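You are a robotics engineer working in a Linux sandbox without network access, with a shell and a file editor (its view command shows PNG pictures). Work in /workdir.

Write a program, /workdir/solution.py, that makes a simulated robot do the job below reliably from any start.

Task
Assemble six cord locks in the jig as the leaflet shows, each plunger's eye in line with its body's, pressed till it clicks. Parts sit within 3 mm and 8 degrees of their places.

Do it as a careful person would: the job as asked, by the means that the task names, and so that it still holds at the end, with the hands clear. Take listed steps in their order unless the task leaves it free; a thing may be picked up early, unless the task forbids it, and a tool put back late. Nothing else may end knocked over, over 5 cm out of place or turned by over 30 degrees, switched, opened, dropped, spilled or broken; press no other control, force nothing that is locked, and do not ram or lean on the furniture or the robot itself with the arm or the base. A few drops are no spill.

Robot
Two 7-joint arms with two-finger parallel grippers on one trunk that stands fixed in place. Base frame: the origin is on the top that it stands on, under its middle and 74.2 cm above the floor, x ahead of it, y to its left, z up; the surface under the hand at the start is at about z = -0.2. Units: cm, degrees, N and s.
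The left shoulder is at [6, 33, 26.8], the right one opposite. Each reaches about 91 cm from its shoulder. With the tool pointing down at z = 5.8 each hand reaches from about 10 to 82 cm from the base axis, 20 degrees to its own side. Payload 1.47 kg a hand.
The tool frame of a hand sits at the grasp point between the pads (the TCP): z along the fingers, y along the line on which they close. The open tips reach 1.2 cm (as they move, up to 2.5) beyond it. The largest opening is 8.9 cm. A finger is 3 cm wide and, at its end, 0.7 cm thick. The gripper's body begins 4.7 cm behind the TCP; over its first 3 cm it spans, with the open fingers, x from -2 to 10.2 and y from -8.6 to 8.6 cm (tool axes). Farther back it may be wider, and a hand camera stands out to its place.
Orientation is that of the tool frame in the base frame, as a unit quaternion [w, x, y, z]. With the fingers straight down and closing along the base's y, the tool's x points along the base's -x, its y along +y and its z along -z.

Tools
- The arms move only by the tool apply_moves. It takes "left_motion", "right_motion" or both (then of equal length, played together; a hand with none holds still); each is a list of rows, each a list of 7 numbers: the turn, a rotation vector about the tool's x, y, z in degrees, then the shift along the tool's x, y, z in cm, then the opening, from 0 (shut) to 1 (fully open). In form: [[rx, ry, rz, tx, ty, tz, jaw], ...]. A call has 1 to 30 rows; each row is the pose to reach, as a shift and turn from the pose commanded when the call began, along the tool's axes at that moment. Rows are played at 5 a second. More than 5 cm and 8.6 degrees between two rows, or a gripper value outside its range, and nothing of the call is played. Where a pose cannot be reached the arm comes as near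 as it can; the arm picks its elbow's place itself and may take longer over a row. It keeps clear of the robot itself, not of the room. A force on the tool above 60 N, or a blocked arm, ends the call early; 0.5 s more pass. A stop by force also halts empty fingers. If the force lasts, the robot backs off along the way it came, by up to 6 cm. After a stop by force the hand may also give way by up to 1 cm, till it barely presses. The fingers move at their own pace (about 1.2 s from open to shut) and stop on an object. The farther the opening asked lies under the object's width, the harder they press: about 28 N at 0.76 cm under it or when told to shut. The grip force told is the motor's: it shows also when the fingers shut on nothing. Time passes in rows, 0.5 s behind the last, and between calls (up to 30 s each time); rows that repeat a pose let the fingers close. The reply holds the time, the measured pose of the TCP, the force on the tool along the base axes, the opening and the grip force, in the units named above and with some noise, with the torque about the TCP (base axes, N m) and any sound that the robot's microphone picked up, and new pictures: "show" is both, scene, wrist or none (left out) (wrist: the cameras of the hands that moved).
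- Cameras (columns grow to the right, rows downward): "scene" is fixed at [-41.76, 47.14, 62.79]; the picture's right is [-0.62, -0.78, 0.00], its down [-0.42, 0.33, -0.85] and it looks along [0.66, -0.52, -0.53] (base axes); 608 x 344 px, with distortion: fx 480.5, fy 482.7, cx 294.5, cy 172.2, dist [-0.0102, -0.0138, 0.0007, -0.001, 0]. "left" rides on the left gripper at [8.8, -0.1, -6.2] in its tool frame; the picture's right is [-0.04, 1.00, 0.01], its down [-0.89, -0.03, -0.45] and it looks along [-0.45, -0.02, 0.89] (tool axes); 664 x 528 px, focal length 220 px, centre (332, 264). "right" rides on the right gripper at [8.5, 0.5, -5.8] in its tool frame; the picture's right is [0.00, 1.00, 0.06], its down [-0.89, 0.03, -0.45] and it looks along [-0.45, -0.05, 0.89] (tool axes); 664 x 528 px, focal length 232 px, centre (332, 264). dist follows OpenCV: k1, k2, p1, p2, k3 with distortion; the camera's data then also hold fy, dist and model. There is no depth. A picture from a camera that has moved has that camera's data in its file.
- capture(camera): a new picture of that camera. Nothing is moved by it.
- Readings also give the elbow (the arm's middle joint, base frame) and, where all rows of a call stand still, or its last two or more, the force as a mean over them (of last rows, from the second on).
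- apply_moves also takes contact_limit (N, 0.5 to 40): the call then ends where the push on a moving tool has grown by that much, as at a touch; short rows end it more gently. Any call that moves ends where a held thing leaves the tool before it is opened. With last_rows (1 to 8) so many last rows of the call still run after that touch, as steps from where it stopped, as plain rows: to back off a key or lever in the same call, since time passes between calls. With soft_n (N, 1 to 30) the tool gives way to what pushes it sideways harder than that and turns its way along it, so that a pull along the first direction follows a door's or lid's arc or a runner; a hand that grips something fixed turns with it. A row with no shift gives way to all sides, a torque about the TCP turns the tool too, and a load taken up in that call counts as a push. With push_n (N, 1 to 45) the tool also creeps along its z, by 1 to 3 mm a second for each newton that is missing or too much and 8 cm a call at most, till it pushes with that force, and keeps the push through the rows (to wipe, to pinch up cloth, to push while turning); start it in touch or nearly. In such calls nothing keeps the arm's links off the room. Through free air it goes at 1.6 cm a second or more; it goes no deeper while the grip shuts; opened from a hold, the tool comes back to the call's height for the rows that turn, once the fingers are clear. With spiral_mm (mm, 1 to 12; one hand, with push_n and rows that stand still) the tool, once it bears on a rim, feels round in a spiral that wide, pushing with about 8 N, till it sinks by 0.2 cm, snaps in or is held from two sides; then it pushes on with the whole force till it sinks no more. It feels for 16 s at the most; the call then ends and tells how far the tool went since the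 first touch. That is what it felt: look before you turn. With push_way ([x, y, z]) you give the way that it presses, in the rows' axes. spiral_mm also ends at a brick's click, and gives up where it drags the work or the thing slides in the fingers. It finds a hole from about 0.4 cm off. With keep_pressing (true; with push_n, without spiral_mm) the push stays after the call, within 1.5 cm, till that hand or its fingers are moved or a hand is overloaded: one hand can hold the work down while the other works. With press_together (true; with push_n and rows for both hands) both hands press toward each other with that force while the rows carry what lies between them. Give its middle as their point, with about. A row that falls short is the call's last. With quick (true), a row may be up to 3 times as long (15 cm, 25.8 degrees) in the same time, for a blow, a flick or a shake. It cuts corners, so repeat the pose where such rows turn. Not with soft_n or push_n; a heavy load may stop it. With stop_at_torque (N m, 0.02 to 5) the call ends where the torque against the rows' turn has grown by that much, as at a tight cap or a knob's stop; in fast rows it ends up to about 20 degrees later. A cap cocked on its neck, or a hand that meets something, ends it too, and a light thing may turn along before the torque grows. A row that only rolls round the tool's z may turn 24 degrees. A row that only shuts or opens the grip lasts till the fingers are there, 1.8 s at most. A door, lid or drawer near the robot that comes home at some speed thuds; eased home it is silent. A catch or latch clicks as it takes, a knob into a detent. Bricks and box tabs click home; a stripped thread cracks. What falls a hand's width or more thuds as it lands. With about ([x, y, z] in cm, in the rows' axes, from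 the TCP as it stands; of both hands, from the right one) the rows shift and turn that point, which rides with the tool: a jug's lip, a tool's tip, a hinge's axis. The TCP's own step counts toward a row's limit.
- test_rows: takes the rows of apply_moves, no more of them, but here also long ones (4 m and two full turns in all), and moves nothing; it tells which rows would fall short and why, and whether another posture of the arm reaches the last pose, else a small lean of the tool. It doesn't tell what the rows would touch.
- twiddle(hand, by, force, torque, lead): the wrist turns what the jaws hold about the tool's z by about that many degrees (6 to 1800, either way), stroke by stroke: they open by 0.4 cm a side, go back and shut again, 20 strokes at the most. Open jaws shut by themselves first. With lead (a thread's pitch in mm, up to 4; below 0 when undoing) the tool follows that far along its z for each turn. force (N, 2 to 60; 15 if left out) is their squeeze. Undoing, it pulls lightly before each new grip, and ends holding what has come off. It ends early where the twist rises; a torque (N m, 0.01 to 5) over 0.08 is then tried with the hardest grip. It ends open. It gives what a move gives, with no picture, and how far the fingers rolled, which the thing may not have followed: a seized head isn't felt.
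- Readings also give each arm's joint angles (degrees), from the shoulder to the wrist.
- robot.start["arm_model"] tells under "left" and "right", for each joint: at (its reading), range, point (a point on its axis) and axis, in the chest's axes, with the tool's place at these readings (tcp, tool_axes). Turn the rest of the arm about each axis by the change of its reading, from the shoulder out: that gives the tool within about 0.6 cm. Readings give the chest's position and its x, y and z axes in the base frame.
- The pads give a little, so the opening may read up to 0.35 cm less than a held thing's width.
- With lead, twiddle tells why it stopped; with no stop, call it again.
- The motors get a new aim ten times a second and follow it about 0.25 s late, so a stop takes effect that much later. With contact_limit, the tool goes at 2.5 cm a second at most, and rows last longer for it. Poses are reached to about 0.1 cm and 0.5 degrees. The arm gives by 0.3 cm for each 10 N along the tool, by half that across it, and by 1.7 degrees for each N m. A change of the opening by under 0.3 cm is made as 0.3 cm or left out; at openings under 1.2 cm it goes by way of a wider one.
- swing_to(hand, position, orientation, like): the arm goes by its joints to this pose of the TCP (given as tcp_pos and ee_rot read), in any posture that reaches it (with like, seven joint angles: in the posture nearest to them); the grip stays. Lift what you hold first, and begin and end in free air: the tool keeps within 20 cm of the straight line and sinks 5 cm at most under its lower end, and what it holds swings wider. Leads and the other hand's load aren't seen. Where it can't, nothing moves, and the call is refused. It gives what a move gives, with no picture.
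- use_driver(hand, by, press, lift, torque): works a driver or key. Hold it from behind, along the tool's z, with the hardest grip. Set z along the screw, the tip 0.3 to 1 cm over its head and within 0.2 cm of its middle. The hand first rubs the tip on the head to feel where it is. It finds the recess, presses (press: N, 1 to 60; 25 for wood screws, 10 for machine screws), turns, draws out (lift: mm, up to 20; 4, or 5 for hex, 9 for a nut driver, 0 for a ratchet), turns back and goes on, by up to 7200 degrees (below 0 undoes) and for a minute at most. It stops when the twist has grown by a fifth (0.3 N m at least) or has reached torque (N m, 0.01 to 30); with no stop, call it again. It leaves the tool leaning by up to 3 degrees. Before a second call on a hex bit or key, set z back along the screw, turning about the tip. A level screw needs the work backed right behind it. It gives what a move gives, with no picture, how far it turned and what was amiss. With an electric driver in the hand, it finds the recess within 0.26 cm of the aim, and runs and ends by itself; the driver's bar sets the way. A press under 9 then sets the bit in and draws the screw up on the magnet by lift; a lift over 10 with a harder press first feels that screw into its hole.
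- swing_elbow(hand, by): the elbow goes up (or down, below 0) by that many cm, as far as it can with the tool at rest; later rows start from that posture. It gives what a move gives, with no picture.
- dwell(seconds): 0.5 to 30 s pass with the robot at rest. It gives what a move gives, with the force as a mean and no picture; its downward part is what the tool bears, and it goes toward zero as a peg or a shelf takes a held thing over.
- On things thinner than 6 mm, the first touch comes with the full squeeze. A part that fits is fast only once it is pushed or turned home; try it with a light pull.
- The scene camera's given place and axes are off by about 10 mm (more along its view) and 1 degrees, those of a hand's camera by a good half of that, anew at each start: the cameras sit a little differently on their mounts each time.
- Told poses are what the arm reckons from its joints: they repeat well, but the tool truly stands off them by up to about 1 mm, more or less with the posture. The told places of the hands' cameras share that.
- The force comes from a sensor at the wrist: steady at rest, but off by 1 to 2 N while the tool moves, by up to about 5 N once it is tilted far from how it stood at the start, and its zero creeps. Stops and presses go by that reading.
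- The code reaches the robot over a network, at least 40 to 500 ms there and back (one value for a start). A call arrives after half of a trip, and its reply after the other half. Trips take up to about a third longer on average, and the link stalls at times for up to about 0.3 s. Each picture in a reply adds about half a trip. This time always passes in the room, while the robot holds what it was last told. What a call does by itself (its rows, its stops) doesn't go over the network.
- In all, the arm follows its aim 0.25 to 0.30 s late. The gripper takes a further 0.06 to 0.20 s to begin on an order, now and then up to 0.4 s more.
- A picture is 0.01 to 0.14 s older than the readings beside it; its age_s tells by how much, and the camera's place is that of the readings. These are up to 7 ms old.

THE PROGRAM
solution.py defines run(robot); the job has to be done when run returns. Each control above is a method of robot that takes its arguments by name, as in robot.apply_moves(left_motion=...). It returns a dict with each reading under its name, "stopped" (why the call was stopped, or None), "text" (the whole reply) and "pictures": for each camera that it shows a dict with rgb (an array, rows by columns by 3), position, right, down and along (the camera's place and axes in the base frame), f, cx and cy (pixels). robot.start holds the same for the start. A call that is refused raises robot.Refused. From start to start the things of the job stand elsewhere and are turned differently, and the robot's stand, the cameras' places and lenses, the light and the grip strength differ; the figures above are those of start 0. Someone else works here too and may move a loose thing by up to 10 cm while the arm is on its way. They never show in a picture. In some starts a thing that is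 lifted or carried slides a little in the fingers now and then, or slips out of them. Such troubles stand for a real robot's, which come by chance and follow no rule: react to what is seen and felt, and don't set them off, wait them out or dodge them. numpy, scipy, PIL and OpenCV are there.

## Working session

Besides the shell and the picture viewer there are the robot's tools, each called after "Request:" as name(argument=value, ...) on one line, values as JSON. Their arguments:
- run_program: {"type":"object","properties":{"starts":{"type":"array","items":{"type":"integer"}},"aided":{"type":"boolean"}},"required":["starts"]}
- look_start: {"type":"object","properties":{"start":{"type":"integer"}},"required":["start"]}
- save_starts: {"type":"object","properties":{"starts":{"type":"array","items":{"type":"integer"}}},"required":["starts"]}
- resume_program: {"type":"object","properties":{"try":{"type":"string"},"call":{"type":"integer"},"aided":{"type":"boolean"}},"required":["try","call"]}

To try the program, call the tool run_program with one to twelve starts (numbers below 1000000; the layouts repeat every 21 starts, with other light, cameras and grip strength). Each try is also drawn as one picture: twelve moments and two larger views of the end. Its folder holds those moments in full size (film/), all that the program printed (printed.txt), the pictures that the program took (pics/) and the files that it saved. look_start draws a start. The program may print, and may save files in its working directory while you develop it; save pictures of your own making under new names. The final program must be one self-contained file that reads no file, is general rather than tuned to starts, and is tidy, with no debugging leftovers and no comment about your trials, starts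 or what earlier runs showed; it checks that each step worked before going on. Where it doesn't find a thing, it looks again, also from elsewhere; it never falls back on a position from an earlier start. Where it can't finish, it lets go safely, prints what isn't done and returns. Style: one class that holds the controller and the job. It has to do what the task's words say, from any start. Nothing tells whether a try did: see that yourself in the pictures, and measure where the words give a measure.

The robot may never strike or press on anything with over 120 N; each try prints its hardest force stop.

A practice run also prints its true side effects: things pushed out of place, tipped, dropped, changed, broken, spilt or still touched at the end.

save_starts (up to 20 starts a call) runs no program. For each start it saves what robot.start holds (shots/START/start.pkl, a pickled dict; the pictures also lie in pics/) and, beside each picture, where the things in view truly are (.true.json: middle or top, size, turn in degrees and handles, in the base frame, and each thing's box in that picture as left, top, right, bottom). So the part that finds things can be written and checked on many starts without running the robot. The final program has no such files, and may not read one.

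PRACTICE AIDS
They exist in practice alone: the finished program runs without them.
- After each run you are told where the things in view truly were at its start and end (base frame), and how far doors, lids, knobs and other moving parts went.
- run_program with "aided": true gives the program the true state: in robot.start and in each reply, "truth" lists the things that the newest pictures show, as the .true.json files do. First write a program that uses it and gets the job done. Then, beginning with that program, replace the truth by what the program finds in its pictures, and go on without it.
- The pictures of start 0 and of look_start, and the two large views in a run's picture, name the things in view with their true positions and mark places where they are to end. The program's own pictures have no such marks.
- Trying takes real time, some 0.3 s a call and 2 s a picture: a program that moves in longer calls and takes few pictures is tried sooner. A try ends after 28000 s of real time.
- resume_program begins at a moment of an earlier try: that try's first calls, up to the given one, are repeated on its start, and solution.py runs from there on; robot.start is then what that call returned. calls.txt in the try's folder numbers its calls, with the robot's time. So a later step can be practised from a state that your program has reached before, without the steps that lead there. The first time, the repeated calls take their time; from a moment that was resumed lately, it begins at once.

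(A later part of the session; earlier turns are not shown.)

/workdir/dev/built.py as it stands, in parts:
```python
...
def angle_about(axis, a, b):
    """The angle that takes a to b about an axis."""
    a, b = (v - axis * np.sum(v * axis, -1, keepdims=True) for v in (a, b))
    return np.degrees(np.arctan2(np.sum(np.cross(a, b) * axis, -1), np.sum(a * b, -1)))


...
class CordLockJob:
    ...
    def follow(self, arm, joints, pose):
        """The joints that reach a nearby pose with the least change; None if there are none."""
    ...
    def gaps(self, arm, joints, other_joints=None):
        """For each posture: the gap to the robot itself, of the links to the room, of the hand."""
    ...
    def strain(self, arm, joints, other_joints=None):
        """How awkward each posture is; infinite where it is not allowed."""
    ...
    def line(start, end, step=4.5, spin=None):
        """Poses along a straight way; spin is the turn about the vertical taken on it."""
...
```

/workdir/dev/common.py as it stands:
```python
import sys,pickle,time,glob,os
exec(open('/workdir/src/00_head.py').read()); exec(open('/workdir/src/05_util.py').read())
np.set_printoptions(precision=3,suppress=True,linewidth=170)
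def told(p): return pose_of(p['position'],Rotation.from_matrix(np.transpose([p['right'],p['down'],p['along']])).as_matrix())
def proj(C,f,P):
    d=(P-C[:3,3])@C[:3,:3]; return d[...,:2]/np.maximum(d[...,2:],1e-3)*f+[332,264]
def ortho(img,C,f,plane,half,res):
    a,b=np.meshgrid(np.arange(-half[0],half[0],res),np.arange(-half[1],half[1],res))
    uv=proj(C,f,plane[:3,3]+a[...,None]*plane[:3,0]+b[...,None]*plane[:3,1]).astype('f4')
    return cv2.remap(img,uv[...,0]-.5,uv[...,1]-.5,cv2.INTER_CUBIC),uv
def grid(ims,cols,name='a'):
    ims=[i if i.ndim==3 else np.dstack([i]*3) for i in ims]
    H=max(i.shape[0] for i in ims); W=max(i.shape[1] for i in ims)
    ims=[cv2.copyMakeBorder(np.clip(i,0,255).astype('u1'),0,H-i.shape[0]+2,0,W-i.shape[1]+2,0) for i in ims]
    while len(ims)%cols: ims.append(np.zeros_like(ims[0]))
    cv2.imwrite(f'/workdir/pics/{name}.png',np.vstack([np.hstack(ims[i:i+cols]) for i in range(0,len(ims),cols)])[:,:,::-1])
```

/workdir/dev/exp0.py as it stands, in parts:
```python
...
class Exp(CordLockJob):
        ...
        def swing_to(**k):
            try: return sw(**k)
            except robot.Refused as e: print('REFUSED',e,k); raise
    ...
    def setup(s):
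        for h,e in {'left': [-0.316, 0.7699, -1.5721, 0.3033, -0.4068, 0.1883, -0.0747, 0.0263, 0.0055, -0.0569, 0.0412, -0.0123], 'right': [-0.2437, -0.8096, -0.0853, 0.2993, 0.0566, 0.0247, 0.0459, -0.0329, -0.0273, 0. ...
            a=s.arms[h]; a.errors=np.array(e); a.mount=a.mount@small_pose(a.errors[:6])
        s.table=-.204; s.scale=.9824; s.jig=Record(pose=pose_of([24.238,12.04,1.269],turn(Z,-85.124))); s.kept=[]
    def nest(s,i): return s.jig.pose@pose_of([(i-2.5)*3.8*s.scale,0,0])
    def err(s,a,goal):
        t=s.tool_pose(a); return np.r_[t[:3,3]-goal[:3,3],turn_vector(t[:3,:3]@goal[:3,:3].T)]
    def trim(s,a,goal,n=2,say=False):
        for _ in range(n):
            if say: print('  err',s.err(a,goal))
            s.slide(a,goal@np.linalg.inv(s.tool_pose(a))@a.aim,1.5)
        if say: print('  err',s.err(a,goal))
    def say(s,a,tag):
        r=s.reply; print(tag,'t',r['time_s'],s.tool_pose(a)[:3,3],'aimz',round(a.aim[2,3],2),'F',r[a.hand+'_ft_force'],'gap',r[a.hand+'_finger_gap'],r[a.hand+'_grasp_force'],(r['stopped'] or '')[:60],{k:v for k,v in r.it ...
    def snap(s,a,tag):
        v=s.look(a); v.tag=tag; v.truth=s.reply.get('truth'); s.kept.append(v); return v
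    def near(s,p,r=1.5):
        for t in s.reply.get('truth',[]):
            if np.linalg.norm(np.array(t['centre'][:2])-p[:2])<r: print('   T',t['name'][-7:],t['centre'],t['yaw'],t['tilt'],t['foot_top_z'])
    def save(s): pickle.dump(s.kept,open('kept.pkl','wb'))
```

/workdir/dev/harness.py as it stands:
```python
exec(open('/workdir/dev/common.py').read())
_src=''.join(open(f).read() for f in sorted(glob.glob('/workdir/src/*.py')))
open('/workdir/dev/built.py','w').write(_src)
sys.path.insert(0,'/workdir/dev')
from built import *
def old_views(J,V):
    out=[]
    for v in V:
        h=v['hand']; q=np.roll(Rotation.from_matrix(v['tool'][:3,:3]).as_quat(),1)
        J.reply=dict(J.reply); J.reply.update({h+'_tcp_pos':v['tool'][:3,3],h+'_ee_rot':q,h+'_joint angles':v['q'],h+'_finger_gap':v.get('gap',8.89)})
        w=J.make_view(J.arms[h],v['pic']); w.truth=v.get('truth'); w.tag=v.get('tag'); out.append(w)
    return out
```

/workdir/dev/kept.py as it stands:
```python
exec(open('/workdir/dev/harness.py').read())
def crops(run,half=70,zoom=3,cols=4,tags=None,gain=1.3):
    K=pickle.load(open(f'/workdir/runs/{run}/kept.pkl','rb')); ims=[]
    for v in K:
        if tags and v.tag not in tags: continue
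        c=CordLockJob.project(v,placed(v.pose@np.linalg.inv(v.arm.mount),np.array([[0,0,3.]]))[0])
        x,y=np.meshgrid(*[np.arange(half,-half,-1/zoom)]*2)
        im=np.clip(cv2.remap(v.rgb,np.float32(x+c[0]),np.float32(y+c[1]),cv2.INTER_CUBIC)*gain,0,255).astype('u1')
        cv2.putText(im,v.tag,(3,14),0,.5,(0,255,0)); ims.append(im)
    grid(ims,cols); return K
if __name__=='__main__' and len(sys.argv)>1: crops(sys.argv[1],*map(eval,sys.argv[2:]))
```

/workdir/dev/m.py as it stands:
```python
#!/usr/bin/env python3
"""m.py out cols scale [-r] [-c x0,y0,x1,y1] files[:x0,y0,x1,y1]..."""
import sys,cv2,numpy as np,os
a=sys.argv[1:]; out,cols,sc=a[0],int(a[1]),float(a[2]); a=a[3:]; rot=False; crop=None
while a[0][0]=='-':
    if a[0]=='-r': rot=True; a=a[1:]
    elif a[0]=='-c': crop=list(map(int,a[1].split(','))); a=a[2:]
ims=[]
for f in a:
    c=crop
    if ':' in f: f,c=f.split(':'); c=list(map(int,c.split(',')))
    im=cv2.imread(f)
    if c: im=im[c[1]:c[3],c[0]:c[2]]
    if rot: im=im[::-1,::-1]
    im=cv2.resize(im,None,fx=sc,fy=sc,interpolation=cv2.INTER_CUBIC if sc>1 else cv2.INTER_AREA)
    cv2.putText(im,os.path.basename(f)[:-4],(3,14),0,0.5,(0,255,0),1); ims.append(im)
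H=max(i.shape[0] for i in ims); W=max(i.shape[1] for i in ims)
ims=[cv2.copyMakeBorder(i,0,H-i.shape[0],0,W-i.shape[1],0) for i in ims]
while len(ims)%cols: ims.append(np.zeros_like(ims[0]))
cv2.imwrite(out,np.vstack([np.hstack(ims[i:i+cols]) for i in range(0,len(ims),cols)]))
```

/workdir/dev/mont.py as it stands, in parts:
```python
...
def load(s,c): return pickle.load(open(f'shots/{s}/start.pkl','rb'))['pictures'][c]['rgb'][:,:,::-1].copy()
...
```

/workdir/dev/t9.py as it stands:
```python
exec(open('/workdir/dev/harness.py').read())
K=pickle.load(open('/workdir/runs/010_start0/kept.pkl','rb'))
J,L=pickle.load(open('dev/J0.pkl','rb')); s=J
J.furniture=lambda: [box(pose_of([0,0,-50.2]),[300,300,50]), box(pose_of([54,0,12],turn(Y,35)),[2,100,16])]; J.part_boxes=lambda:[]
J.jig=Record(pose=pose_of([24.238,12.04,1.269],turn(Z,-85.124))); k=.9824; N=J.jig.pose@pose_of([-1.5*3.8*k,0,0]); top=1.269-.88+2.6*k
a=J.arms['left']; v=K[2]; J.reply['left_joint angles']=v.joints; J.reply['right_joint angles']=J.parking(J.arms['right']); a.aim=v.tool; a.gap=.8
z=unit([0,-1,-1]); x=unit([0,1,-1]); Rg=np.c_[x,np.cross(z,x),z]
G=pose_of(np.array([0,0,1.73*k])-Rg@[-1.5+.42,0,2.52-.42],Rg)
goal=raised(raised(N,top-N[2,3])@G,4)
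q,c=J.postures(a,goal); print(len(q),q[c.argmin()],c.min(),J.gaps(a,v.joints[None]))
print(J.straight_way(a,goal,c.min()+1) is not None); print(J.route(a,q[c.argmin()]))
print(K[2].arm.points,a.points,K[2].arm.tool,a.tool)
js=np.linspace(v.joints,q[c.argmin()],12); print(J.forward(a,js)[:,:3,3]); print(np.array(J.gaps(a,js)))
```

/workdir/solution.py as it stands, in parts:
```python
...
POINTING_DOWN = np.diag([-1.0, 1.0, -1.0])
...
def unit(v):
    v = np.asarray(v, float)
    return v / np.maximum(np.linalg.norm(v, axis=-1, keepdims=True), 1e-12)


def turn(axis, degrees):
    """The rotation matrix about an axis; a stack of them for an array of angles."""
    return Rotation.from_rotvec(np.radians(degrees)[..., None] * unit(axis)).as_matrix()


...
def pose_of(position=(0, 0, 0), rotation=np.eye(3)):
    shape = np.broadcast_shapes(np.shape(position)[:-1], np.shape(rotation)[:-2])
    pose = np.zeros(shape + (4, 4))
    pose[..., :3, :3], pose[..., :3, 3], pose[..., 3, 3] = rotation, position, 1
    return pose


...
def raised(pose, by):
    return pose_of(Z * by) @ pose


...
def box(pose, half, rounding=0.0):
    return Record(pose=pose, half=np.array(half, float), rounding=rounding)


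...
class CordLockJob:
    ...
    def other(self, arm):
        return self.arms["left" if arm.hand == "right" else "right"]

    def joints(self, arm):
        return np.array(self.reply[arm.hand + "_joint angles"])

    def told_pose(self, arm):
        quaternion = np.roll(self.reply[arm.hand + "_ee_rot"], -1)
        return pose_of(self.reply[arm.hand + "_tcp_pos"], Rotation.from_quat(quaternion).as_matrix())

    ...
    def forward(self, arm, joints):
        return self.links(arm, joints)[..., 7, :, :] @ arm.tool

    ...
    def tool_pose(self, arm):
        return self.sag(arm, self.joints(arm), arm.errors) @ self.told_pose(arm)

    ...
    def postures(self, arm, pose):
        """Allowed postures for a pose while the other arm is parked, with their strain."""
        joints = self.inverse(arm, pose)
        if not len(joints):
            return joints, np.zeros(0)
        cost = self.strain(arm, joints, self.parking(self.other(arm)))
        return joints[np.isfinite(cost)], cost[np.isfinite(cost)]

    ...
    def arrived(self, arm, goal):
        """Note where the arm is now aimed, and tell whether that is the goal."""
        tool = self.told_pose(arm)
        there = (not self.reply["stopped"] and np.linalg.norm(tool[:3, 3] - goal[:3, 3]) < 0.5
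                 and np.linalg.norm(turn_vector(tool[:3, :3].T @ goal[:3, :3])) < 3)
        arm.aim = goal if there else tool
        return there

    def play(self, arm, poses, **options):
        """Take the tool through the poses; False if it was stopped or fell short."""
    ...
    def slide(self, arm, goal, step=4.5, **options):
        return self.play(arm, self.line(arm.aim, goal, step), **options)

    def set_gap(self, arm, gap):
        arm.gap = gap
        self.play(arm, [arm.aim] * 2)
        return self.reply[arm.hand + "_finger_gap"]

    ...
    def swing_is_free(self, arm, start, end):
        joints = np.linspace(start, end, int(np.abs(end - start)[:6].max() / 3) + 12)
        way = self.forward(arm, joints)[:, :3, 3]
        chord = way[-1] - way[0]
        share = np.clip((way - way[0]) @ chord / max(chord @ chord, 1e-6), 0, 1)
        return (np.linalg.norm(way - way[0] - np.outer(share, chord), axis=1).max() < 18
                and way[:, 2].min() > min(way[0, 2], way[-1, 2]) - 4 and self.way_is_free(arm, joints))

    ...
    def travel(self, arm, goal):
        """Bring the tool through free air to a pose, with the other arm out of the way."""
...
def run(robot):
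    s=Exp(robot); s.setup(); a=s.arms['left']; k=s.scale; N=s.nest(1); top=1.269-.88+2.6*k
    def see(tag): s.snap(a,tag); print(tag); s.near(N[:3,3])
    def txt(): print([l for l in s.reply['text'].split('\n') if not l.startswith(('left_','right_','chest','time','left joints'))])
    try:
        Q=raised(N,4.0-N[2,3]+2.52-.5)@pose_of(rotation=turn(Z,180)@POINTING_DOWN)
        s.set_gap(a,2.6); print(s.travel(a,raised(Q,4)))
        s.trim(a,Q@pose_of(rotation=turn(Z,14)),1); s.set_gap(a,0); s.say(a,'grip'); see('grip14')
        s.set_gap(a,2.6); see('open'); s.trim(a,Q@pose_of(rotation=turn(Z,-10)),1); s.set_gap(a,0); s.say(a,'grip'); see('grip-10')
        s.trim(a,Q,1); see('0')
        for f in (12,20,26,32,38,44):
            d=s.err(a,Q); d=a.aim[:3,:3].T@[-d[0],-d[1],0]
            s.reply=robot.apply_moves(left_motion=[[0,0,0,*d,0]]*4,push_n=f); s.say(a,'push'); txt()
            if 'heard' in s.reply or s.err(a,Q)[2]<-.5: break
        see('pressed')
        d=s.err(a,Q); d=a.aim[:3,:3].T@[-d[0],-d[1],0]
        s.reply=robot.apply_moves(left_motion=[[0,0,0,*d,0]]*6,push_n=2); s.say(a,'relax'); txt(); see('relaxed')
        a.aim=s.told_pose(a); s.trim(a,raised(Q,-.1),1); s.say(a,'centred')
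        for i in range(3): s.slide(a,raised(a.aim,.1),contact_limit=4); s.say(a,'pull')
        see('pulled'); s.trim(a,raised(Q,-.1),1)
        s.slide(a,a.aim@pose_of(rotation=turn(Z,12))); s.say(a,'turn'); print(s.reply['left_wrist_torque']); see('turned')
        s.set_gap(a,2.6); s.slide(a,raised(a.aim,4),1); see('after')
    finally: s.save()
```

```bash
cd /workdir && cat > dev/e4.py <<'E'
def run(robot):
    s=Exp(robot); s.setup(); a=s.arms['left']; k=s.scale; N=s.nest(1); top=1.269-.88+2.6*k
    def see(tag): s.snap(a,tag); print(tag); s.near(N[:3,3])
    try:
        Q=raised(N,4.0-N[2,3]+2.45)@pose_of(rotation=turn(Z,180)@POINTING_DOWN)
        s.set_gap(a,0); print(s.travel(a,raised(Q,4))); see('start')
        s.trim(a,raised(Q,.1),1)
        for f in (10,18,25,32,38,44):
            d=s.err(a,Q); d=a.aim[:3,:3].T@[-d[0],-d[1],0]
            s.reply=robot.apply_moves(left_motion=[[0,0,0,*d,0]]*5,push_n=f); s.say(a,'push')
        see('pressed')
        s.reply=robot.apply_moves(left_motion=[[0,0,0,0,0,-i*.8,0] for i in range(1,6)]); s.say(a,'up'); a.aim=s.told_pose(a); s.set_gap(a,2.6); see('up')
        Q=raised(Q,-.55); s.trim(a,raised(Q,1),1); s.trim(a,Q,1); s.set_gap(a,1); s.say(a,'grip'); see('grip')
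        s.slide(a,a.aim@pose_of(rotation=turn(Z,-8))); s.say(a,'turn'); print(s.reply['left_wrist_torque']); see('turned')
        s.set_gap(a,2.6); s.slide(a,raised(a.aim,4),1); s.set_gap(a,6); see('after')
        R=turn(Z,5)@POINTING_DOWN; s.travel(a,pose_of(N[:3,3]+[2,0,7],R)); see('side')
        R=turn(Z,5)@turn(Y,-35)@POINTING_DOWN; s.travel(a,pose_of(N[:3,3]+[0,0,7],R)); see('low')
    finally: s.save()
E
cat src/*.py dev/exp0.py dev/e4.py > solution.py
```

```text
(no output)
```

Request:
resume_program(try="011_start0", call=118, aided=true)

```text
start 0: the program ran to its end; ended at 198 s after 32 calls; force stops 0; side effects: none; picture: runs/016_start0/film.png
truly, at the start (base frame, cm): cord lock body middle [34.3, -27.5, 1.1], turned -164.0 degrees; small spring middle [26.9, 27.7, 0.4], turned 83.0 degrees; cord lock body middle [16.0, 11.2, 1.1], turned 127.0 degrees; small spring middle [19.7, -2.4, 0.4], turned 29.0 degrees; small spring middle [19.9, 8.2, 0.4], turned 125.0 degrees; cord lock body middle [2.6, 9.6, 1.1], turned 50.0 degrees; small spring middle [18.3, 12.7, 0.4], turned 54.0 degrees; cord lock body middle [44.3, -16.5, 1.1], turned 9.0 degrees; small spring middle [41.4, 13.8, 0.4], turned -4.0 degrees; cord lock body middle [26.2, -21.4, 1.1], turned 176.0 degrees; small spring middle [17.0, 4.5, 0.4], turned -68.0 degrees; loose plunger middle [28.2, -2.0, 0.4], turned 179.0 degrees; loose plunger middle [18.0, 30.5, 0.4], turned 150.0 degrees; loose plunger middle [11.3, 5.7, 0.4], turned 107.0 degrees; loose plunger middle [33.0, 8.1, 0.4], turned 128.0 degrees; loose plunger middle [25.1, 36.8, 0.4], turned 139.0 degrees
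truly, at the end (base frame, cm): cord lock body middle [34.3, -27.5, 1.1], turned -164.0 degrees; small spring middle [26.9, 27.7, 0.4], turned 83.0 degrees; cord lock body middle [23.8, 17.6, 1.6], turned 101.0 degrees; small spring middle [19.7, -2.4, 0.4], turned 29.0 degrees; cord lock body middle [8.3, -6.9, 1.1], turned -130.0 degrees; cord lock body middle [2.6, 9.6, 1.1], turned 50.0 degrees; small spring middle [18.3, 12.7, 0.4], turned 54.0 degrees; cord lock body middle [44.3, -16.5, 1.1], turned 9.0 degrees; small spring middle [41.4, 13.8, 0.4], turned -4.0 degrees; cord lock body middle [26.2, -21.4, 1.1], turned 176.0 degrees; small spring middle [17.0, 4.5, 0.4], turned -68.0 degrees; loose plunger middle [28.2, -2.0, 0.4], turned 179.0 degrees; loose plunger middle [23.8, 17.6, 2.9], turned -82.0 degrees; loose plunger middle [11.3, 5.7, 0.4], turned 107.0 degrees; loose plunger middle [33.0, 8.1, 0.4], turned 128.0 degrees; loose plunger middle [25.1, 36.8, 0.4], turned 139.0 degrees
 17.535  6.172] aimz 6.57 F [-1.6, 3.5, 46.8] gap 0.0 21.9  {}
pressed
   T ck body [23.8, 17.6, 1.6] 95.0 1 [0.3, 2.8]
   T plunger [23.8, 17.6, 2.8] -89.0 1 [1.8, 3.8]
up t 174.6 [23.146 18.295  8.335] aimz 6.57 F [0.1, 0.5, 0.1] gap 0.0 23.3  {}
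up
   T ck body [23.8, 17.6, 1.6] 95.0 0 [0.4, 2.9]
   T plunger [23.8, 17.6, 2.9] -88.0 0 [1.9, 3.9]
grip t 181.9 [23.809 17.645  5.882] aimz 5.92 F [0.0, 0.6, 0.7] gap 1.48 15.4  {}
grip
   T ck body [23.8, 17.6, 1.6] 98.0 1 [0.4, 2.9]
   T plunger [23.8, 17.6, 2.9] -85.0 1 [1.9, 3.9]
turn t 184.2 [23.809 17.635  5.881] aimz 5.92 F [-0.3, 0.7, 0.5] gap 1.48 15.2  {}
[-0.13, 0.01, -0.02]
turned
   T ck body [23.8, 17.6, 1.6] 106.0 1 [0.4, 2.9]
   T plunger [23.8, 17.6, 2.9] -77.0 1 [1.9, 3.9]
after
   T ck body [23.8, 17.6, 1.6] 101.0 0 [0.4, 2.9]
   T plunger [23.8, 17.6, 2.9] -82.0 0 [1.9, 3.9]
side
   T ck body [23.8, 17.6, 1.6] 101.0 0 [0.4, 2.9]
   T plunger [23.8, 17.6, 2.9] -82.0 0 [1.9, 3.9]
REFUSED it found no way there; nothing moved {'hand': 'left', 'position': [23.762029621781892, 17.61941469165529, 8.269], 'like': [-11.42376081140273, -57.07324723313904, 67.46389966464439, 165.390513340509, -130.22263513214187, -29.278664611770736, 16.0], 'orientation': [0.30041959421409475, -0.041600549111573994, 0.9528092235374884, 0.01311660275157995]}
REFUSED it found no way there; nothing moved {'hand': 'left', 'position': [23.762029621781892, 17.61941469165529, 8.269], 'like': [2.407405703325738, -13.444638728146153, 91.3080223893514, 165.1310564662445, 131.36518891340137, -28.751133224189672, 144.0], 'orientation': [0.30041959421409475, -0.041600549111573994, 0.9528092235374884, 0.01311660275157995]}
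REFUSED it found no way there; nothing moved {'hand': 'left', 'position': [23.762029621781892, 17.61941469165529, 8.269], 'like': [-8.55765332565486, -48.044224627277686, 70.2167012408587, 162.18651128075444, -146.4147479769334, -24.00683774257184, 36.0], 'orientation': [0.30041959421409475, -0.041600549111573994, 0.9528092235374884, 0.01311660275157995]}
REFUSED it found no way there; nothing moved {'hand': 'left', 'position': [23.762029621781892, 17.61941469165529, 8.269], 'like': [-0.8825864496368864, -22.400033587573066, 89.83689851497132, 161.99911458140585, 147.466373977404, -23.788181774443817, 124.0], 'orientation': [0.30041959421409475, -0.041600549111573994, 0.9528092235374884, 0.01311660275157995]}
low
   T ck body [23.8, 17.6, 1.6] 101.0 0 [0.4, 2.9]
   T plunger [23.8, 17.6, 2.9] -82.0 0 [1.9, 3.9]
```

```bash
cd /workdir && head -11 runs/016_start0/printed.txt; python3 dev/kept.py 016_start0; cp pics/a.png pics/b.png;  python3 dev/kept.py 011_start0; python3 dev/m.py pics/a.png 1 1 pics/b.png pics/a.png; python3 -c "
import cv2; i=cv2.imread('/workdir/pics/a.png'); cv2.imwrite('/workdir/pics/a.png',i[:1270])"
```

```text
True
start
   T ck body [23.7, 17.6, 1.6] 95.0 0 [0.4, 2.9]
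   T plunger [23.7, 17.7, 3.0] -89.0 0 [2.0, 4.0]
push t 162.6 [23.877 17.452  6.381] aimz 6.57 F [-0.4, 1.1, 8.8] gap 0.0 21.9  {}
push t 164.4 [23.917 17.483  6.352] aimz 6.57 F [-1.5, 0.8, 17.7] gap 0.0 22.5  {}
push t 166.2 [23.938 17.504  6.332] aimz 6.57 F [-1.4, 0.7, 24.2] gap 0.0 22.3  {}
push t 168.0 [23.818 17.504  6.212] aimz 6.57 F [-0.3, 0.6, 29.0] gap 0.0 22.2  {'heard': 'snap'}
push t 169.8 [23.858 17.494  6.192] aimz 6.57 F [-1.5, 2.5, 39.3] gap 0.0 22.4  {}
push t 171.7 [23.869 17.535  6.172] aimz 6.57 F [-1.6, 3.5, 46.8] gap 0.0 21.9  {}
pressed
```

View /workdir/pics/a.png

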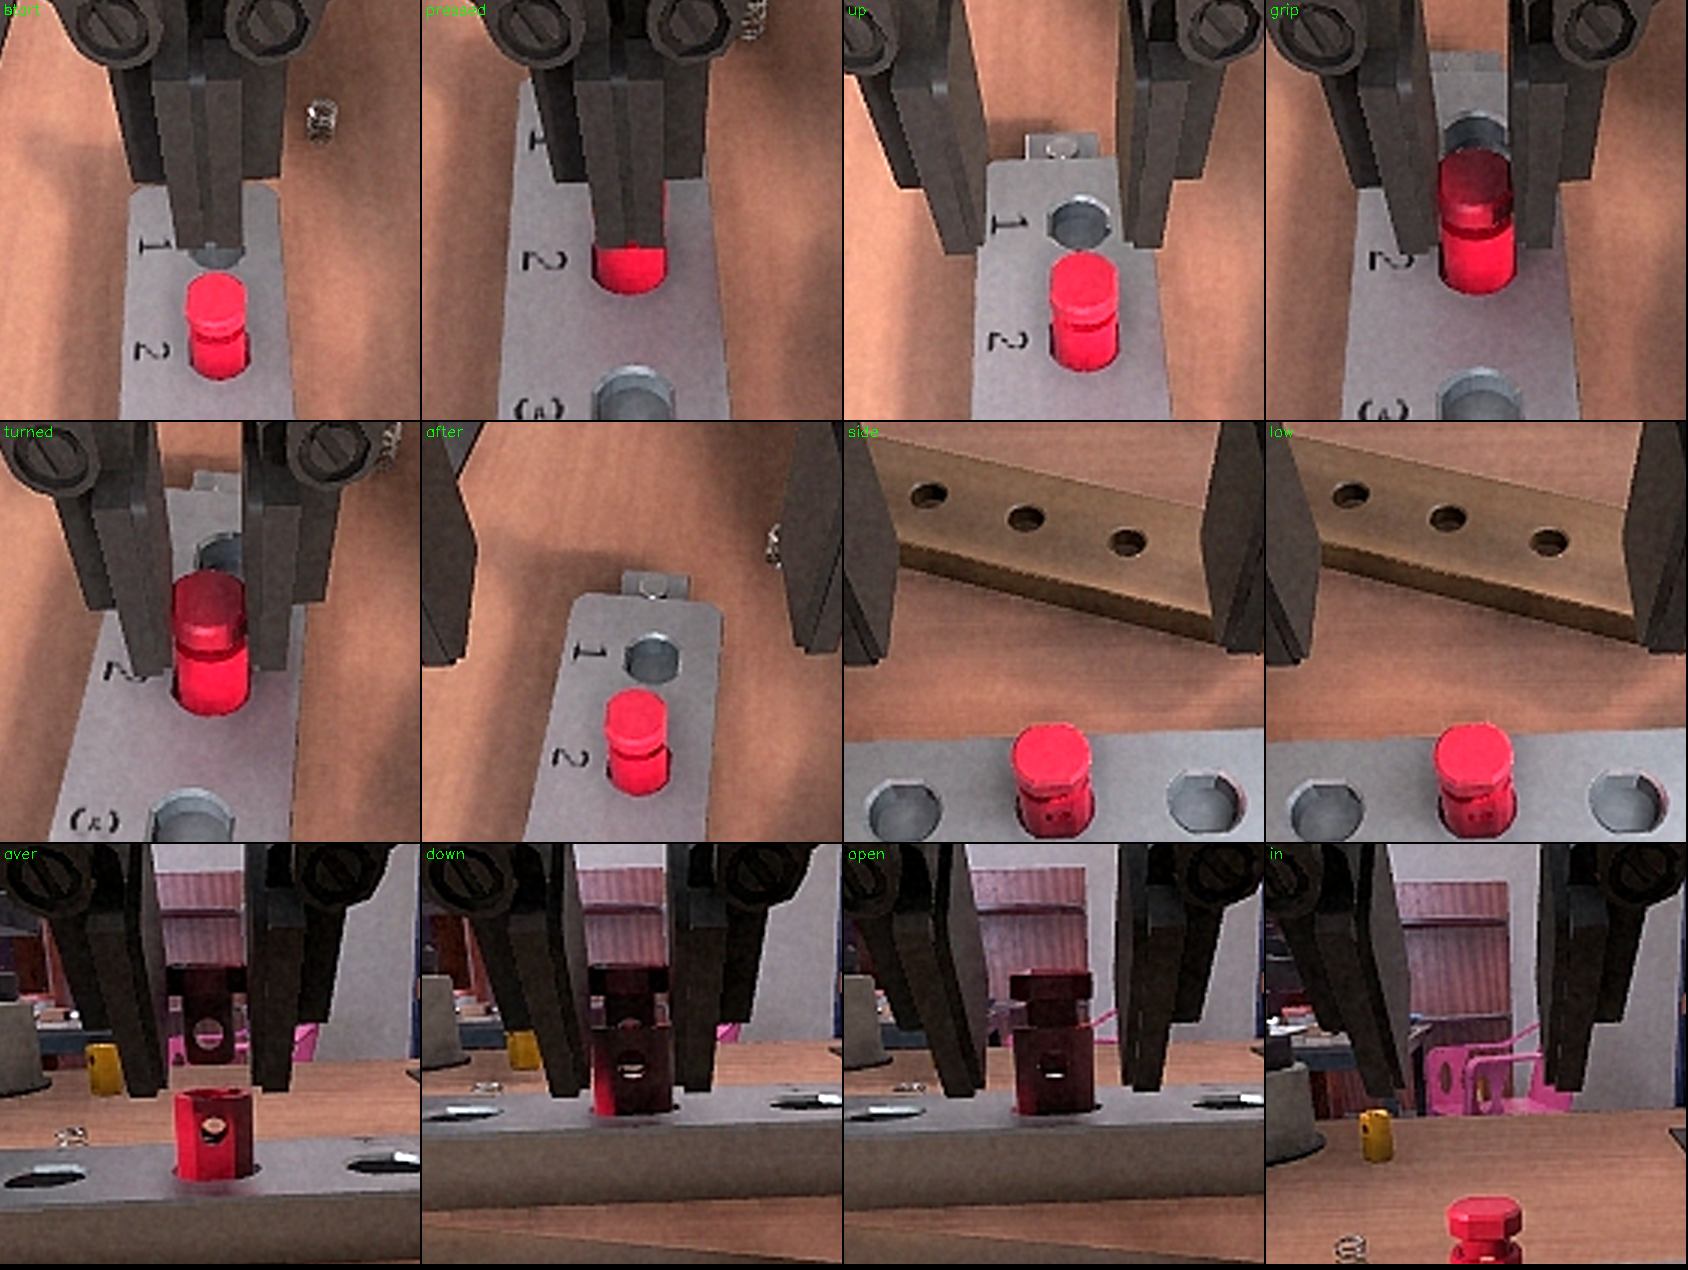

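```bash
cd /workdir && sed -n '100,107p' runs/011_start0/calls.txt; cat >> dev/t9.py <<'E'
for by in (155,-205):
    poses=J.line(a.aim,goal,spin=angle_about(Z, a.aim[:3, 1], goal[:3, 1])); js=[v.joints]
    for p in poses: js.append(J.follow(a,js[-1],p))
    js=np.array(js); print(js[::3]); print(np.array(J.gaps(a,js)).min(1),J.strain(a,js[-1:])); break
E
python3 dev/t9.py | tail -8; head -c 900 runs/011_start0/printed.txt
```

```text
100 126.0 s apply_moves
101 127.0 s apply_moves
102 127.4 s capture
103 129.9 s apply_moves
104 135.2 s apply_moves
105 136.6 s apply_moves
106 137.6 s apply_moves
107 139.1 s apply_moves
[[   4.7    -40.3    -38.4    173.8     -1.8     69.6   -139.4  ]
 [  -5.025  -67.731  -22.395  185.871    0.857   69.786 -113.188]
 [   8.582  -82.408   -0.877  189.972    9.825   69.516  -75.675]
 [  16.701  -56.573   17.426  180.836   15.735   57.414  -43.661]
 [   6.823  -32.989   29.011  166.523   14.426   59.105  -20.715]
 [  -3.287  -13.417   33.69   152.533   11.255   67.185   -0.672]
 [  -8.426    2.498   31.893  141.66    13.409   75.072   14.129]]
[-0.501 10.838  5.658] [0.059]
[np.float64(0.03586788572588939), np.float64(1.7501136190148925)]
REFUSED it found no way there; nothing moved {'hand': 'left', 'position': [26.002491477458957, 17.81054468212271, 9.364040916810279], 'like': [6.46061519257883, 5.870132052359846, 14.432284083209876, 139.005931866746, 17.179390871164184, 77.58855261732097, 16.0], 'orientation': [0.01627869799195769, 0.9230432712882265, 0.039300253469959925, -0.3823370416248115]}
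REFUSED it found no way there; nothing moved {'hand': 'left', 'position': [26.002491477458957, 17.81054468212271, 9.364040916810279], 'like': [53.88605031214821, 6.88651927389188, -33.21403735109298, 138.6768764449489, 21.050823184509746, 79.20841994450355, 12.000000000000002], 'orientation': [0.01627869799195769, 0.9230432712882265, 0.039300253469959925, -0.3823370416248115]}
REFUSED it found no way there; nothing moved {'hand': 'left', 'position': [26.00249147745
```

```bash
cd /workdir && cat > dev/e5.py <<'E'
def run(robot):
    s=Exp(robot); s.setup(); a=s.arms['left']; a.gap=.8; rng=np.random.default_rng(1); log=[]
    s.furniture=lambda: [box(pose_of([0,0,s.table-50]),[300,300,50]), box(pose_of([54,0,12],turn(Y,35)),[2,100,16]),box(pose_of([34,-6,2]),[1,11,2.3]),box(pose_of([30,60,6]),[40,12,7])]
    def go(q,tag):
        T=s.forward(a,q); q0=s.joints(a); t0=s.reply['time_s']
        try:
            s.reply=type(robot).__getattr__(robot,'swing_to')(hand='left',position=T[:3,3].tolist(),like=q.tolist(),orientation=np.roll(Rotation.from_matrix(T[:3,:3]).as_quat(),1).tolist()) if not hasattr(type(robot),'swing_to') else type(robot).swing_to(robot,hand='left',position=T[:3,3].tolist(),like=q.tolist(),orientation=np.roll(Rotation.from_matrix(T[:3,:3]).as_quat(),1).tolist())
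            s.arrived(a,T); m=''
        except robot.Refused as e: m=str(e)
        log.append((q0,q,s.joints(a),m,s.reply['time_s']-t0,tag,s.joints(s.other(a)))); return not m
    n=0
    while len(log)<70 and n<2000:
        n+=1
        R=turn(Z,rng.uniform(0,360))@turn(Y,rng.choice([0,0,40,-40]))@POINTING_DOWN
        g=pose_of([rng.uniform(5,42),rng.uniform(-15,38),rng.uniform(8.5,14)],R)
        q,c=s.postures(a,g)
        if not len(q) or c.min()>4: continue
        q=q[c.argmin()]
        if not s.swing_is_free(a,s.joints(a),q): continue
        go(q,'r')
        if len(log)>=4 and all(l[3] for l in log[-4:]): s.slide(a,raised(a.aim,1.5))
    pickle.dump(log,open('log.pkl','wb')); print(sum(bool(l[3]) for l in log),len(log),s.reply['left_finger_gap'])
E
cat src/*.py dev/exp0.py dev/e5.py > solution.py
```

```text
(no output)
```

Request:
resume_program(try="010_start0", call=101)

```text
start 0: the program ran to its end; ended at 355 s after 71 calls; force stops 0; side effects: barrel plunger is still touched; picture: runs/017_start0/film.png
truly, at the start (base frame, cm): cord lock body middle [34.3, -27.5, 1.1], turned -164.0 degrees; small spring middle [26.9, 27.7, 0.4], turned 83.0 degrees; cord lock body middle [16.0, 11.2, 1.1], turned 127.0 degrees; small spring middle [19.7, -2.4, 0.4], turned 29.0 degrees; small spring middle [19.9, 8.2, 0.4], turned 125.0 degrees; cord lock body middle [2.6, 9.6, 1.1], turned 50.0 degrees; small spring middle [18.3, 12.7, 0.4], turned 54.0 degrees; cord lock body middle [44.3, -16.5, 1.1], turned 9.0 degrees; small spring middle [41.4, 13.8, 0.4], turned -4.0 degrees; cord lock body middle [26.2, -21.4, 1.1], turned 176.0 degrees; small spring middle [17.0, 4.5, 0.4], turned -68.0 degrees; loose plunger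 middle [28.2, -2.0, 0.4], turned 179.0 degrees; loose plunger middle [18.0, 30.5, 0.4], turned 150.0 degrees; loose plunger middle [11.3, 5.7, 0.4], turned 107.0 degrees; loose plunger middle [33.0, 8.1, 0.4], turned 128.0 degrees; loose plunger middle [25.1, 36.8, 0.4], turned 139.0 degrees
truly, at the end (base frame, cm): cord lock body middle [34.3, -27.5, 1.1], turned -164.0 degrees; small spring middle [26.9, 27.7, 0.4], turned 83.0 degrees; cord lock body middle [23.8, 17.6, 1.6], turned 95.0 degrees; small spring middle [19.7, -2.4, 0.4], turned 29.0 degrees; cord lock body middle [8.3, -6.9, 1.1], turned -130.0 degrees; cord lock body middle [2.6, 9.6, 1.1], turned 50.0 degrees; small spring middle [18.3, 12.7, 0.4], turned 54.0 degrees; cord lock body middle [44.3, -16.5, 1.1], turned 9.0 degrees; small spring middle [41.4, 13.8, 0.4], turned -4.0 degrees; cord lock body middle [26.2, -21.4, 1.1], turned 176.0 degrees; small spring middle [17.0, 4.5, 0.4], turned -68.0 degrees; loose plunger middle [28.2, -2.0, 0.4], turned 179.0 degrees; loose plunger middle [31.6, 35.1, 10.3], turned -175.0 degrees; loose plunger middle [11.3, 5.7, 0.4], turned 107.0 degrees; loose plunger middle [33.0, 8.1, 0.4], turned 128.0 degrees; loose plunger middle [25.1, 36.8, 0.4], turned 139.0 degrees
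8 70 1.67
```

```bash
cd /workdir && cat > dev/t10.py <<'E'
exec(open('/workdir/dev/harness.py').read())
J,L=pickle.load(open('dev/J0.pkl','rb')); s=J
J.furniture=lambda: [box(pose_of([0,0,-50.2]),[300,300,50]), box(pose_of([54,0,12],turn(Y,35)),[2,100,16])]; J.part_boxes=lambda:[]
a=J.arms['left']; a.gap=1.67
log=pickle.load(open('runs/017_start0/log.pkl','rb')); rows=[]
for i,(q0,q,q1,m,t,tag,qo) in enumerate(log):
    js=np.linspace(q0,q,30); T=J.forward(a,js); g=np.array(J.gaps(a,js,qo)); w=T[:,:3,3]
    chord=w[-1]-w[0]; sh=np.clip((w-w[0])@chord/(chord@chord),0,1); dev=np.linalg.norm(w-w[0]-np.outer(sh,chord),axis=1).max()
    rows.append([i,bool(m),*w[0],*w[-1],w[:,2].min(),g[0,0],g[0,-1],*g.min(1),dev,np.abs(q1-q).max(),t,np.abs(q-q0).max()])
rows=np.array(rows); np.set_printoptions(precision=1)
print(rows[rows[:,1]>0]); ok=rows[rows[:,1]==0]; print(ok[np.argsort(ok[:,11])[:8]]); print(ok.min(0)); print(ok.max(0))
E
python3 dev/t10.py
```

```text
[[ 16.    1.   17.6  13.8   9.6  14.5 -11.1   9.9   9.6   5.5   6.5   5.5  21.8   6.9   8.  251.6   0.  251.6]
 [ 17.    1.   17.6  13.8   9.6  30.8  -8.2  10.6   9.6   5.5  14.    5.5  21.8   6.9  10.2 115.8   0.  115.8]
 [ 20.    1.   18.5   8.8  10.5  15.5   1.7  10.2  10.2   4.3   4.2   4.2  21.8   7.6   4.5 209.9   0.  209.9]
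 [ 23.    1.   38.9  21.5  11.2  23.1  -3.7   9.2   7.4  13.2  11.2  11.2  15.2   4.3   3.4 284.6   0.  284.6]
 [ 24.    1.   38.9  21.5  11.2  15.9  25.8  11.4  11.2  13.2   1.8   1.8  15.2   1.9  17.8 134.7   0.  134.7]
 [ 40.    1.   29.1  17.2   8.7  13.    7.   11.1   8.4  11.1   3.    3.   21.8   5.6   1.2 252.5   0.  252.5]
 [ 54.    1.   16.3  -5.8  11.2  28.1  11.4   8.7   8.7   4.9   4.4   3.9  21.8   6.    3.3 141.6   0.  141.6]
 [ 55.    1.   16.3  -5.8  11.2  35.6  28.1  13.6   7.7   4.9  12.9   4.9  14.2   4.8   6.1 279.6   0.  279.6]]
[[  2.    0.   24.9   2.6  12.8  21.8  -7.9  10.7  10.7   1.6  10.9   1.6  21.8   8.    3.2   0.8   2.4  62.8]
 [  1.    0.   35.7   6.6  11.5  24.9   2.5  12.8  11.4  12.9   1.7   1.7   8.    0.8   1.8   3.2   2.3  61.1]
 [ 53.    0.   23.3  12.7  11.2  16.2  -5.7  11.2   9.6   8.    4.9   2.5  21.8   6.6   1.7   5.    3.3 112.4]
 [ 39.    0.   14.7   0.3   9.   29.1  17.2   8.7   8.7   3.2  11.2   3.2  21.8   6.1   2.1   0.5   1.9  44.1]
 [ 38.    0.   29.8  29.8  13.7  14.8   0.3   9.    9.    6.7   3.2   3.2  21.8   6.4   5.6   3.7   3.  103.9]
 [  0.    0.   18.5  31.2   9.   35.6   6.7  11.5   9.    3.9  12.9   3.9   8.    0.8  12.    0.3   4.6 147.4]
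 [ 60.    0.   15.1   0.2  13.8  28.9  -0.2  12.4  12.4   4.   12.9   4.   21.8   9.8   3.    2.3   2.8  89.6]
 [ 59.    0.   41.6   6.5  10.2  15.1   0.2  13.7  10.2  14.5   4.1   4.1  16.    3.8   4.5   2.4   3.9 148.8]]
[  0.    0.   14.4 -14.6   8.6  14.3 -14.6   8.5   6.7   1.6   1.7   1.6   8.    0.8   0.    0.2   1.5  22.1]
[ 69.    0.   42.   36.5  13.9  42.   36.5  13.9  13.7  14.9  14.9  14.8  21.8  11.   13.1  10.5   6.7 291.7]
```

```bash
cd /workdir && grep -n -E " (26\.|58\.)" runs/008_start0/calls.txt; cat > dev/e6.py <<'E'
def run(robot):
    s=Exp(robot); s.setup(); a=s.arms['left']; k=s.scale; N=s.nest(1); gap=s.reply['left_finger_gap']; a.gap=.85 if gap<1.2 else .7
    def see():
        s.play(a,[a.aim],show='wrist'); return [(t['centre'],t['yaw'],t['tilt']) for t in s.reply['truth'] if np.linalg.norm(np.array(t['centre'][:2])-N[:2,3])<1.5 and t['centre'][2]>2.2]
    H=s.tool_pose(a); d=unit(np.cross(H[:3,1],Z)); print(gap,see()); depth=.65 if gap<1.6 else .9
    for off in (.1,-.1,.16,-.16,.22,-.22,.3,-.3):
        G=pose_of(d*off)@H; s.trim(a,G,1); e=(s.tool_pose(a)-H)[:3,3]@d
        ok=s.slide(a,raised(a.aim,-depth),.1,contact_limit=3); m=''; z=round(s.err(a,H)[2],2)
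        if not ok:
            t=s.reply['time_s']
            s.reply=robot.apply_moves(**s.rows(a,[a.aim]*2),push_n=5,spiral_mm=4,push_way=(a.aim[:3,:3].T@-Z).tolist())
            m=(s.err(a,H)[:3],round(s.reply['time_s']-t,1),[l[:150] for l in s.reply['text'].split('\n') if not l.startswith(('left_','right_','chest','time','left joints'))]); a.aim=s.told_pose(a)
        s.slide(a,raised(a.aim,-s.err(a,H)[2]),.3); s.trim(a,H,1)
        print(off,round(e,2),ok,z,m,see())
E
cat src/*.py dev/exp0.py dev/e6.py > solution.py
```

```text
18:18 26.6 s apply_moves
41:41 58.2 s apply_moves
```

Request:
resume_program(try="011_start0", call=106, aided=true)

```text
start 0: the program ran to its end; ended at 266 s after 47 calls; force stops 0; side effects: barrel is still touched; barrel plunger is still touched; picture: runs/018_start0/film.png
truly, at the start (base frame, cm): cord lock body middle [34.3, -27.5, 1.1], turned -164.0 degrees; small spring middle [26.9, 27.7, 0.4], turned 83.0 degrees; cord lock body middle [16.0, 11.2, 1.1], turned 127.0 degrees; small spring middle [19.7, -2.4, 0.4], turned 29.0 degrees; small spring middle [19.9, 8.2, 0.4], turned 125.0 degrees; cord lock body middle [2.6, 9.6, 1.1], turned 50.0 degrees; small spring middle [18.3, 12.7, 0.4], turned 54.0 degrees; cord lock body middle [44.3, -16.5, 1.1], turned 9.0 degrees; small spring middle [41.4, 13.8, 0.4], turned -4.0 degrees; cord lock body middle [26.2, -21.4, 1.1], turned 176.0 degrees; small spring middle [17.0, 4.5, 0.4], turned -68.0 degrees; loose plunger middle [28.2, -2.0, 0.4], turned 179.0 degrees; loose plunger middle [18.0, 30.5, 0.4], turned 150.0 degrees; loose plunger middle [11.3, 5.7, 0.4], turned 107.0 degrees; loose plunger middle [33.0, 8.1, 0.4], turned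 128.0 degrees; loose plunger middle [25.1, 36.8, 0.4], turned 139.0 degrees
truly, at the end (base frame, cm): cord lock body middle [34.3, -27.5, 1.1], turned -164.0 degrees; small spring middle [26.9, 27.7, 0.4], turned 83.0 degrees; cord lock body middle [23.8, 17.7, 3.3], turned 96.0 degrees; small spring middle [19.7, -2.4, 0.4], turned 29.0 degrees; cord lock body middle [8.3, -6.9, 1.1], turned -130.0 degrees; cord lock body middle [2.6, 9.6, 1.1], turned 50.0 degrees; small spring middle [18.3, 12.7, 0.4], turned 54.0 degrees; cord lock body middle [44.3, -16.5, 1.1], turned 9.0 degrees; cord lock body middle [26.2, -21.4, 1.1], turned 176.0 degrees; small spring middle [17.0, 4.5, 0.4], turned -68.0 degrees; loose plunger middle [28.2, -2.0, 0.4], turned 179.0 degrees; loose plunger middle [23.7, 17.6, 4.7], turned -84.0 degrees; loose plunger middle [11.3, 5.7, 0.4], turned 107.0 degrees; loose plunger middle [33.0, 8.1, 0.4], turned 128.0 degrees; loose plunger middle [25.1, 36.8, 0.4], turned 139.0 degrees; loose plunger middle [18.6, -12.6, 0.4], turned 97.0 degrees
1.67 [([23.7, 17.6, 4.5], -86.0, 0)]
0.1 0.15 False -0.64 (array([ 0.05 ,  0.001, -1.512]), 4.9, ['the left tool went since the first touch: [0.17, 0.03, -0.85]', 'stopped in row 2 (left hand): it sank and bears again, or is held from two sides; the commanded pose is now the measured one']) [([23.7, 17.6, 4.5], -86.0, 1)]
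-0.1 -0.06 True -0.92  [([23.7, 17.6, 4.5], -86.0, 1)]
0.16 0.12 False -0.69 (array([-0.281, -0.121, -1.613]), 19.2, ['the left tool went since the first touch: [-0.28, -0.09, -0.05]']) [([24.0, 17.7, 3.2], 98.0, 12), ([23.8, 17.7, 4.7], -85.0, 7)]
-0.16 -0.15 False -0.73 (array([-0.19 , -0.18 , -1.614]), 11.5, ['the left tool went since the first touch: [-0.36, -0.18, -0.88]', 'stopped in row 2 (left hand): it sank and bears again, or is held from two sides; the commanded pose is now the measured one']) [([23.9, 17.7, 3.3], 95.0, 10), ([23.7, 17.6, 4.7], -85.0, 7)]
0.22 0.15 True -0.85  [([23.9, 17.7, 3.3], 95.0, 9), ([23.7, 17.7, 4.7], -85.0, 6)]
-0.22 -0.23 False -0.73 (array([-0.35 ,  0.01 , -1.524]), 15.1, ['the left tool went since the first touch: [-0.56, 0.02, -0.77]', 'stopped in row 2 (left hand): it sank and bears again, or is held from two sides; the commanded pose is now the measured one']) [([24.1, 17.6, 3.4], 95.0, 12), ([23.8, 17.6, 4.8], -84.0, 10)]
0.3 0.25 True -0.92  [([24.0, 17.6, 3.4], 95.0, 12), ([23.8, 17.6, 4.8], -84.0, 10)]
-0.3 -0.34 False -0.77 (array([ 0.029, -0.04 , -1.734]), 14.9, ['the left tool went since the first touch: [-0.35, -0.07, -0.95]', 'stopped in row 2 (left hand): it sank and bears again, or is held from two sides; the commanded pose is now the measured one']) [([23.8, 17.7, 3.3], 96.0, 2), ([23.7, 17.6, 4.7], -84.0, 3)]
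```

```bash
cd /workdir && python3 - <<'E'
s=open('dev/e6.py').read()
s=s.replace("if not ok:","if False:").replace("(.1,-.1,.16,-.16,.22,-.22,.3,-.3)","(.06,-.06,.1,-.1,.13,-.13,.16,-.16,.22,-.22,.3,-.3,0)").replace("contact_limit=3","contact_limit=4").replace("depth=.65","depth=.8")
open('dev/e6.py','w').write(s)
E
cat src/*.py dev/exp0.py dev/e6.py > solution.py
```

```text
(no output)
```

Request:
resume_program(try="008_start0", call=41, aided=true)

```text
start 0: the program ran to its end; ended at 143 s after 67 calls; force stops 0; side effects: barrel spring is still touched; picture: runs/019_start0/film.png
truly, at the start (base frame, cm): cord lock body middle [34.3, -27.5, 1.1], turned -164.0 degrees; small spring middle [26.9, 27.7, 0.4], turned 83.0 degrees; cord lock body middle [16.0, 11.2, 1.1], turned 127.0 degrees; small spring middle [19.7, -2.4, 0.4], turned 29.0 degrees; small spring middle [19.9, 8.2, 0.4], turned 125.0 degrees; cord lock body middle [2.6, 9.6, 1.1], turned 50.0 degrees; small spring middle [18.3, 12.7, 0.4], turned 54.0 degrees; cord lock body middle [44.3, -16.5, 1.1], turned 9.0 degrees; small spring middle [41.4, 13.8, 0.4], turned -4.0 degrees; cord lock body middle [26.2, -21.4, 1.1], turned 176.0 degrees; small spring middle [17.0, 4.5, 0.4], turned -68.0 degrees; loose plunger middle [28.2, -2.0, 0.4], turned 179.0 degrees; loose plunger middle [18.0, 30.5, 0.4], turned 150.0 degrees; loose plunger middle [11.3, 5.7, 0.4], turned 107.0 degrees; loose plunger middle [33.0, 8.1, 0.4], turned 128.0 degrees; loose plunger middle [25.1, 36.8, 0.4], turned 139.0 degrees
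truly, at the end (base frame, cm): cord lock body middle [34.3, -27.5, 1.1], turned -164.0 degrees; small spring middle [26.9, 27.7, 0.4], turned 83.0 degrees; cord lock body middle [23.8, 17.6, 1.6], turned 95.0 degrees; small spring middle [19.7, -2.4, 0.4], turned 29.0 degrees; cord lock body middle [8.3, -6.9, 1.1], turned -130.0 degrees; small spring middle [23.8, 17.5, 3.8], turned 128.0 degrees; cord lock body middle [2.6, 9.6, 1.1], turned 50.0 degrees; small spring middle [18.3, 12.7, 0.4], turned 54.0 degrees; cord lock body middle [44.3, -16.5, 1.1], turned 9.0 degrees; cord lock body middle [26.2, -21.4, 1.1], turned 176.0 degrees; small spring middle [17.0, 4.5, 0.4], turned -68.0 degrees; loose plunger middle [28.2, -2.0, 0.4], turned 179.0 degrees; loose plunger middle [18.0, 30.5, 0.4], turned 150.0 degrees; loose plunger middle [11.3, 5.7, 0.4], turned 107.0 degrees; loose plunger middle [33.0, 8.1, 0.4], turned 128.0 degrees; loose plunger middle [25.1, 36.8, 0.4], turned 139.0 degrees
0.95 [([23.8, 17.6, 3.8], 129.0, 0)]
0.06 0.08 True -0.85  [([23.7, 17.6, 3.9], 129.0, 0)]
-0.06 -0.02 True -0.84  [([23.8, 17.5, 3.9], 129.0, 0)]
0.1 0.14 False -0.28  [([23.8, 17.5, 3.8], 129.0, 0)]
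-0.1 -0.16 False -0.29  [([23.8, 17.5, 3.8], 129.0, 1)]
0.13 0.11 False -0.27  [([23.8, 17.5, 3.8], 129.0, 0)]
-0.13 -0.15 True -0.72  [([23.8, 17.5, 3.8], 129.0, 1)]
0.16 0.2 False -0.25  [([23.8, 17.5, 3.9], 129.0, 0)]
-0.16 -0.23 True -0.85  [([23.7, 17.5, 3.9], 129.0, 1)]
0.22 0.24 False -0.29  [([23.8, 17.6, 3.8], 129.0, 1)]
-0.22 -0.16 False -0.29  [([23.8, 17.5, 3.8], 129.0, 1)]
0.3 0.29 False -0.28  [([23.7, 17.6, 3.9], 129.0, 0)]
-0.3 -0.23 False -0.27  [([23.8, 17.5, 3.8], 129.0, 0)]
0 0.01 True -0.75  [([23.8, 17.5, 3.8], 128.0, 0)]
```

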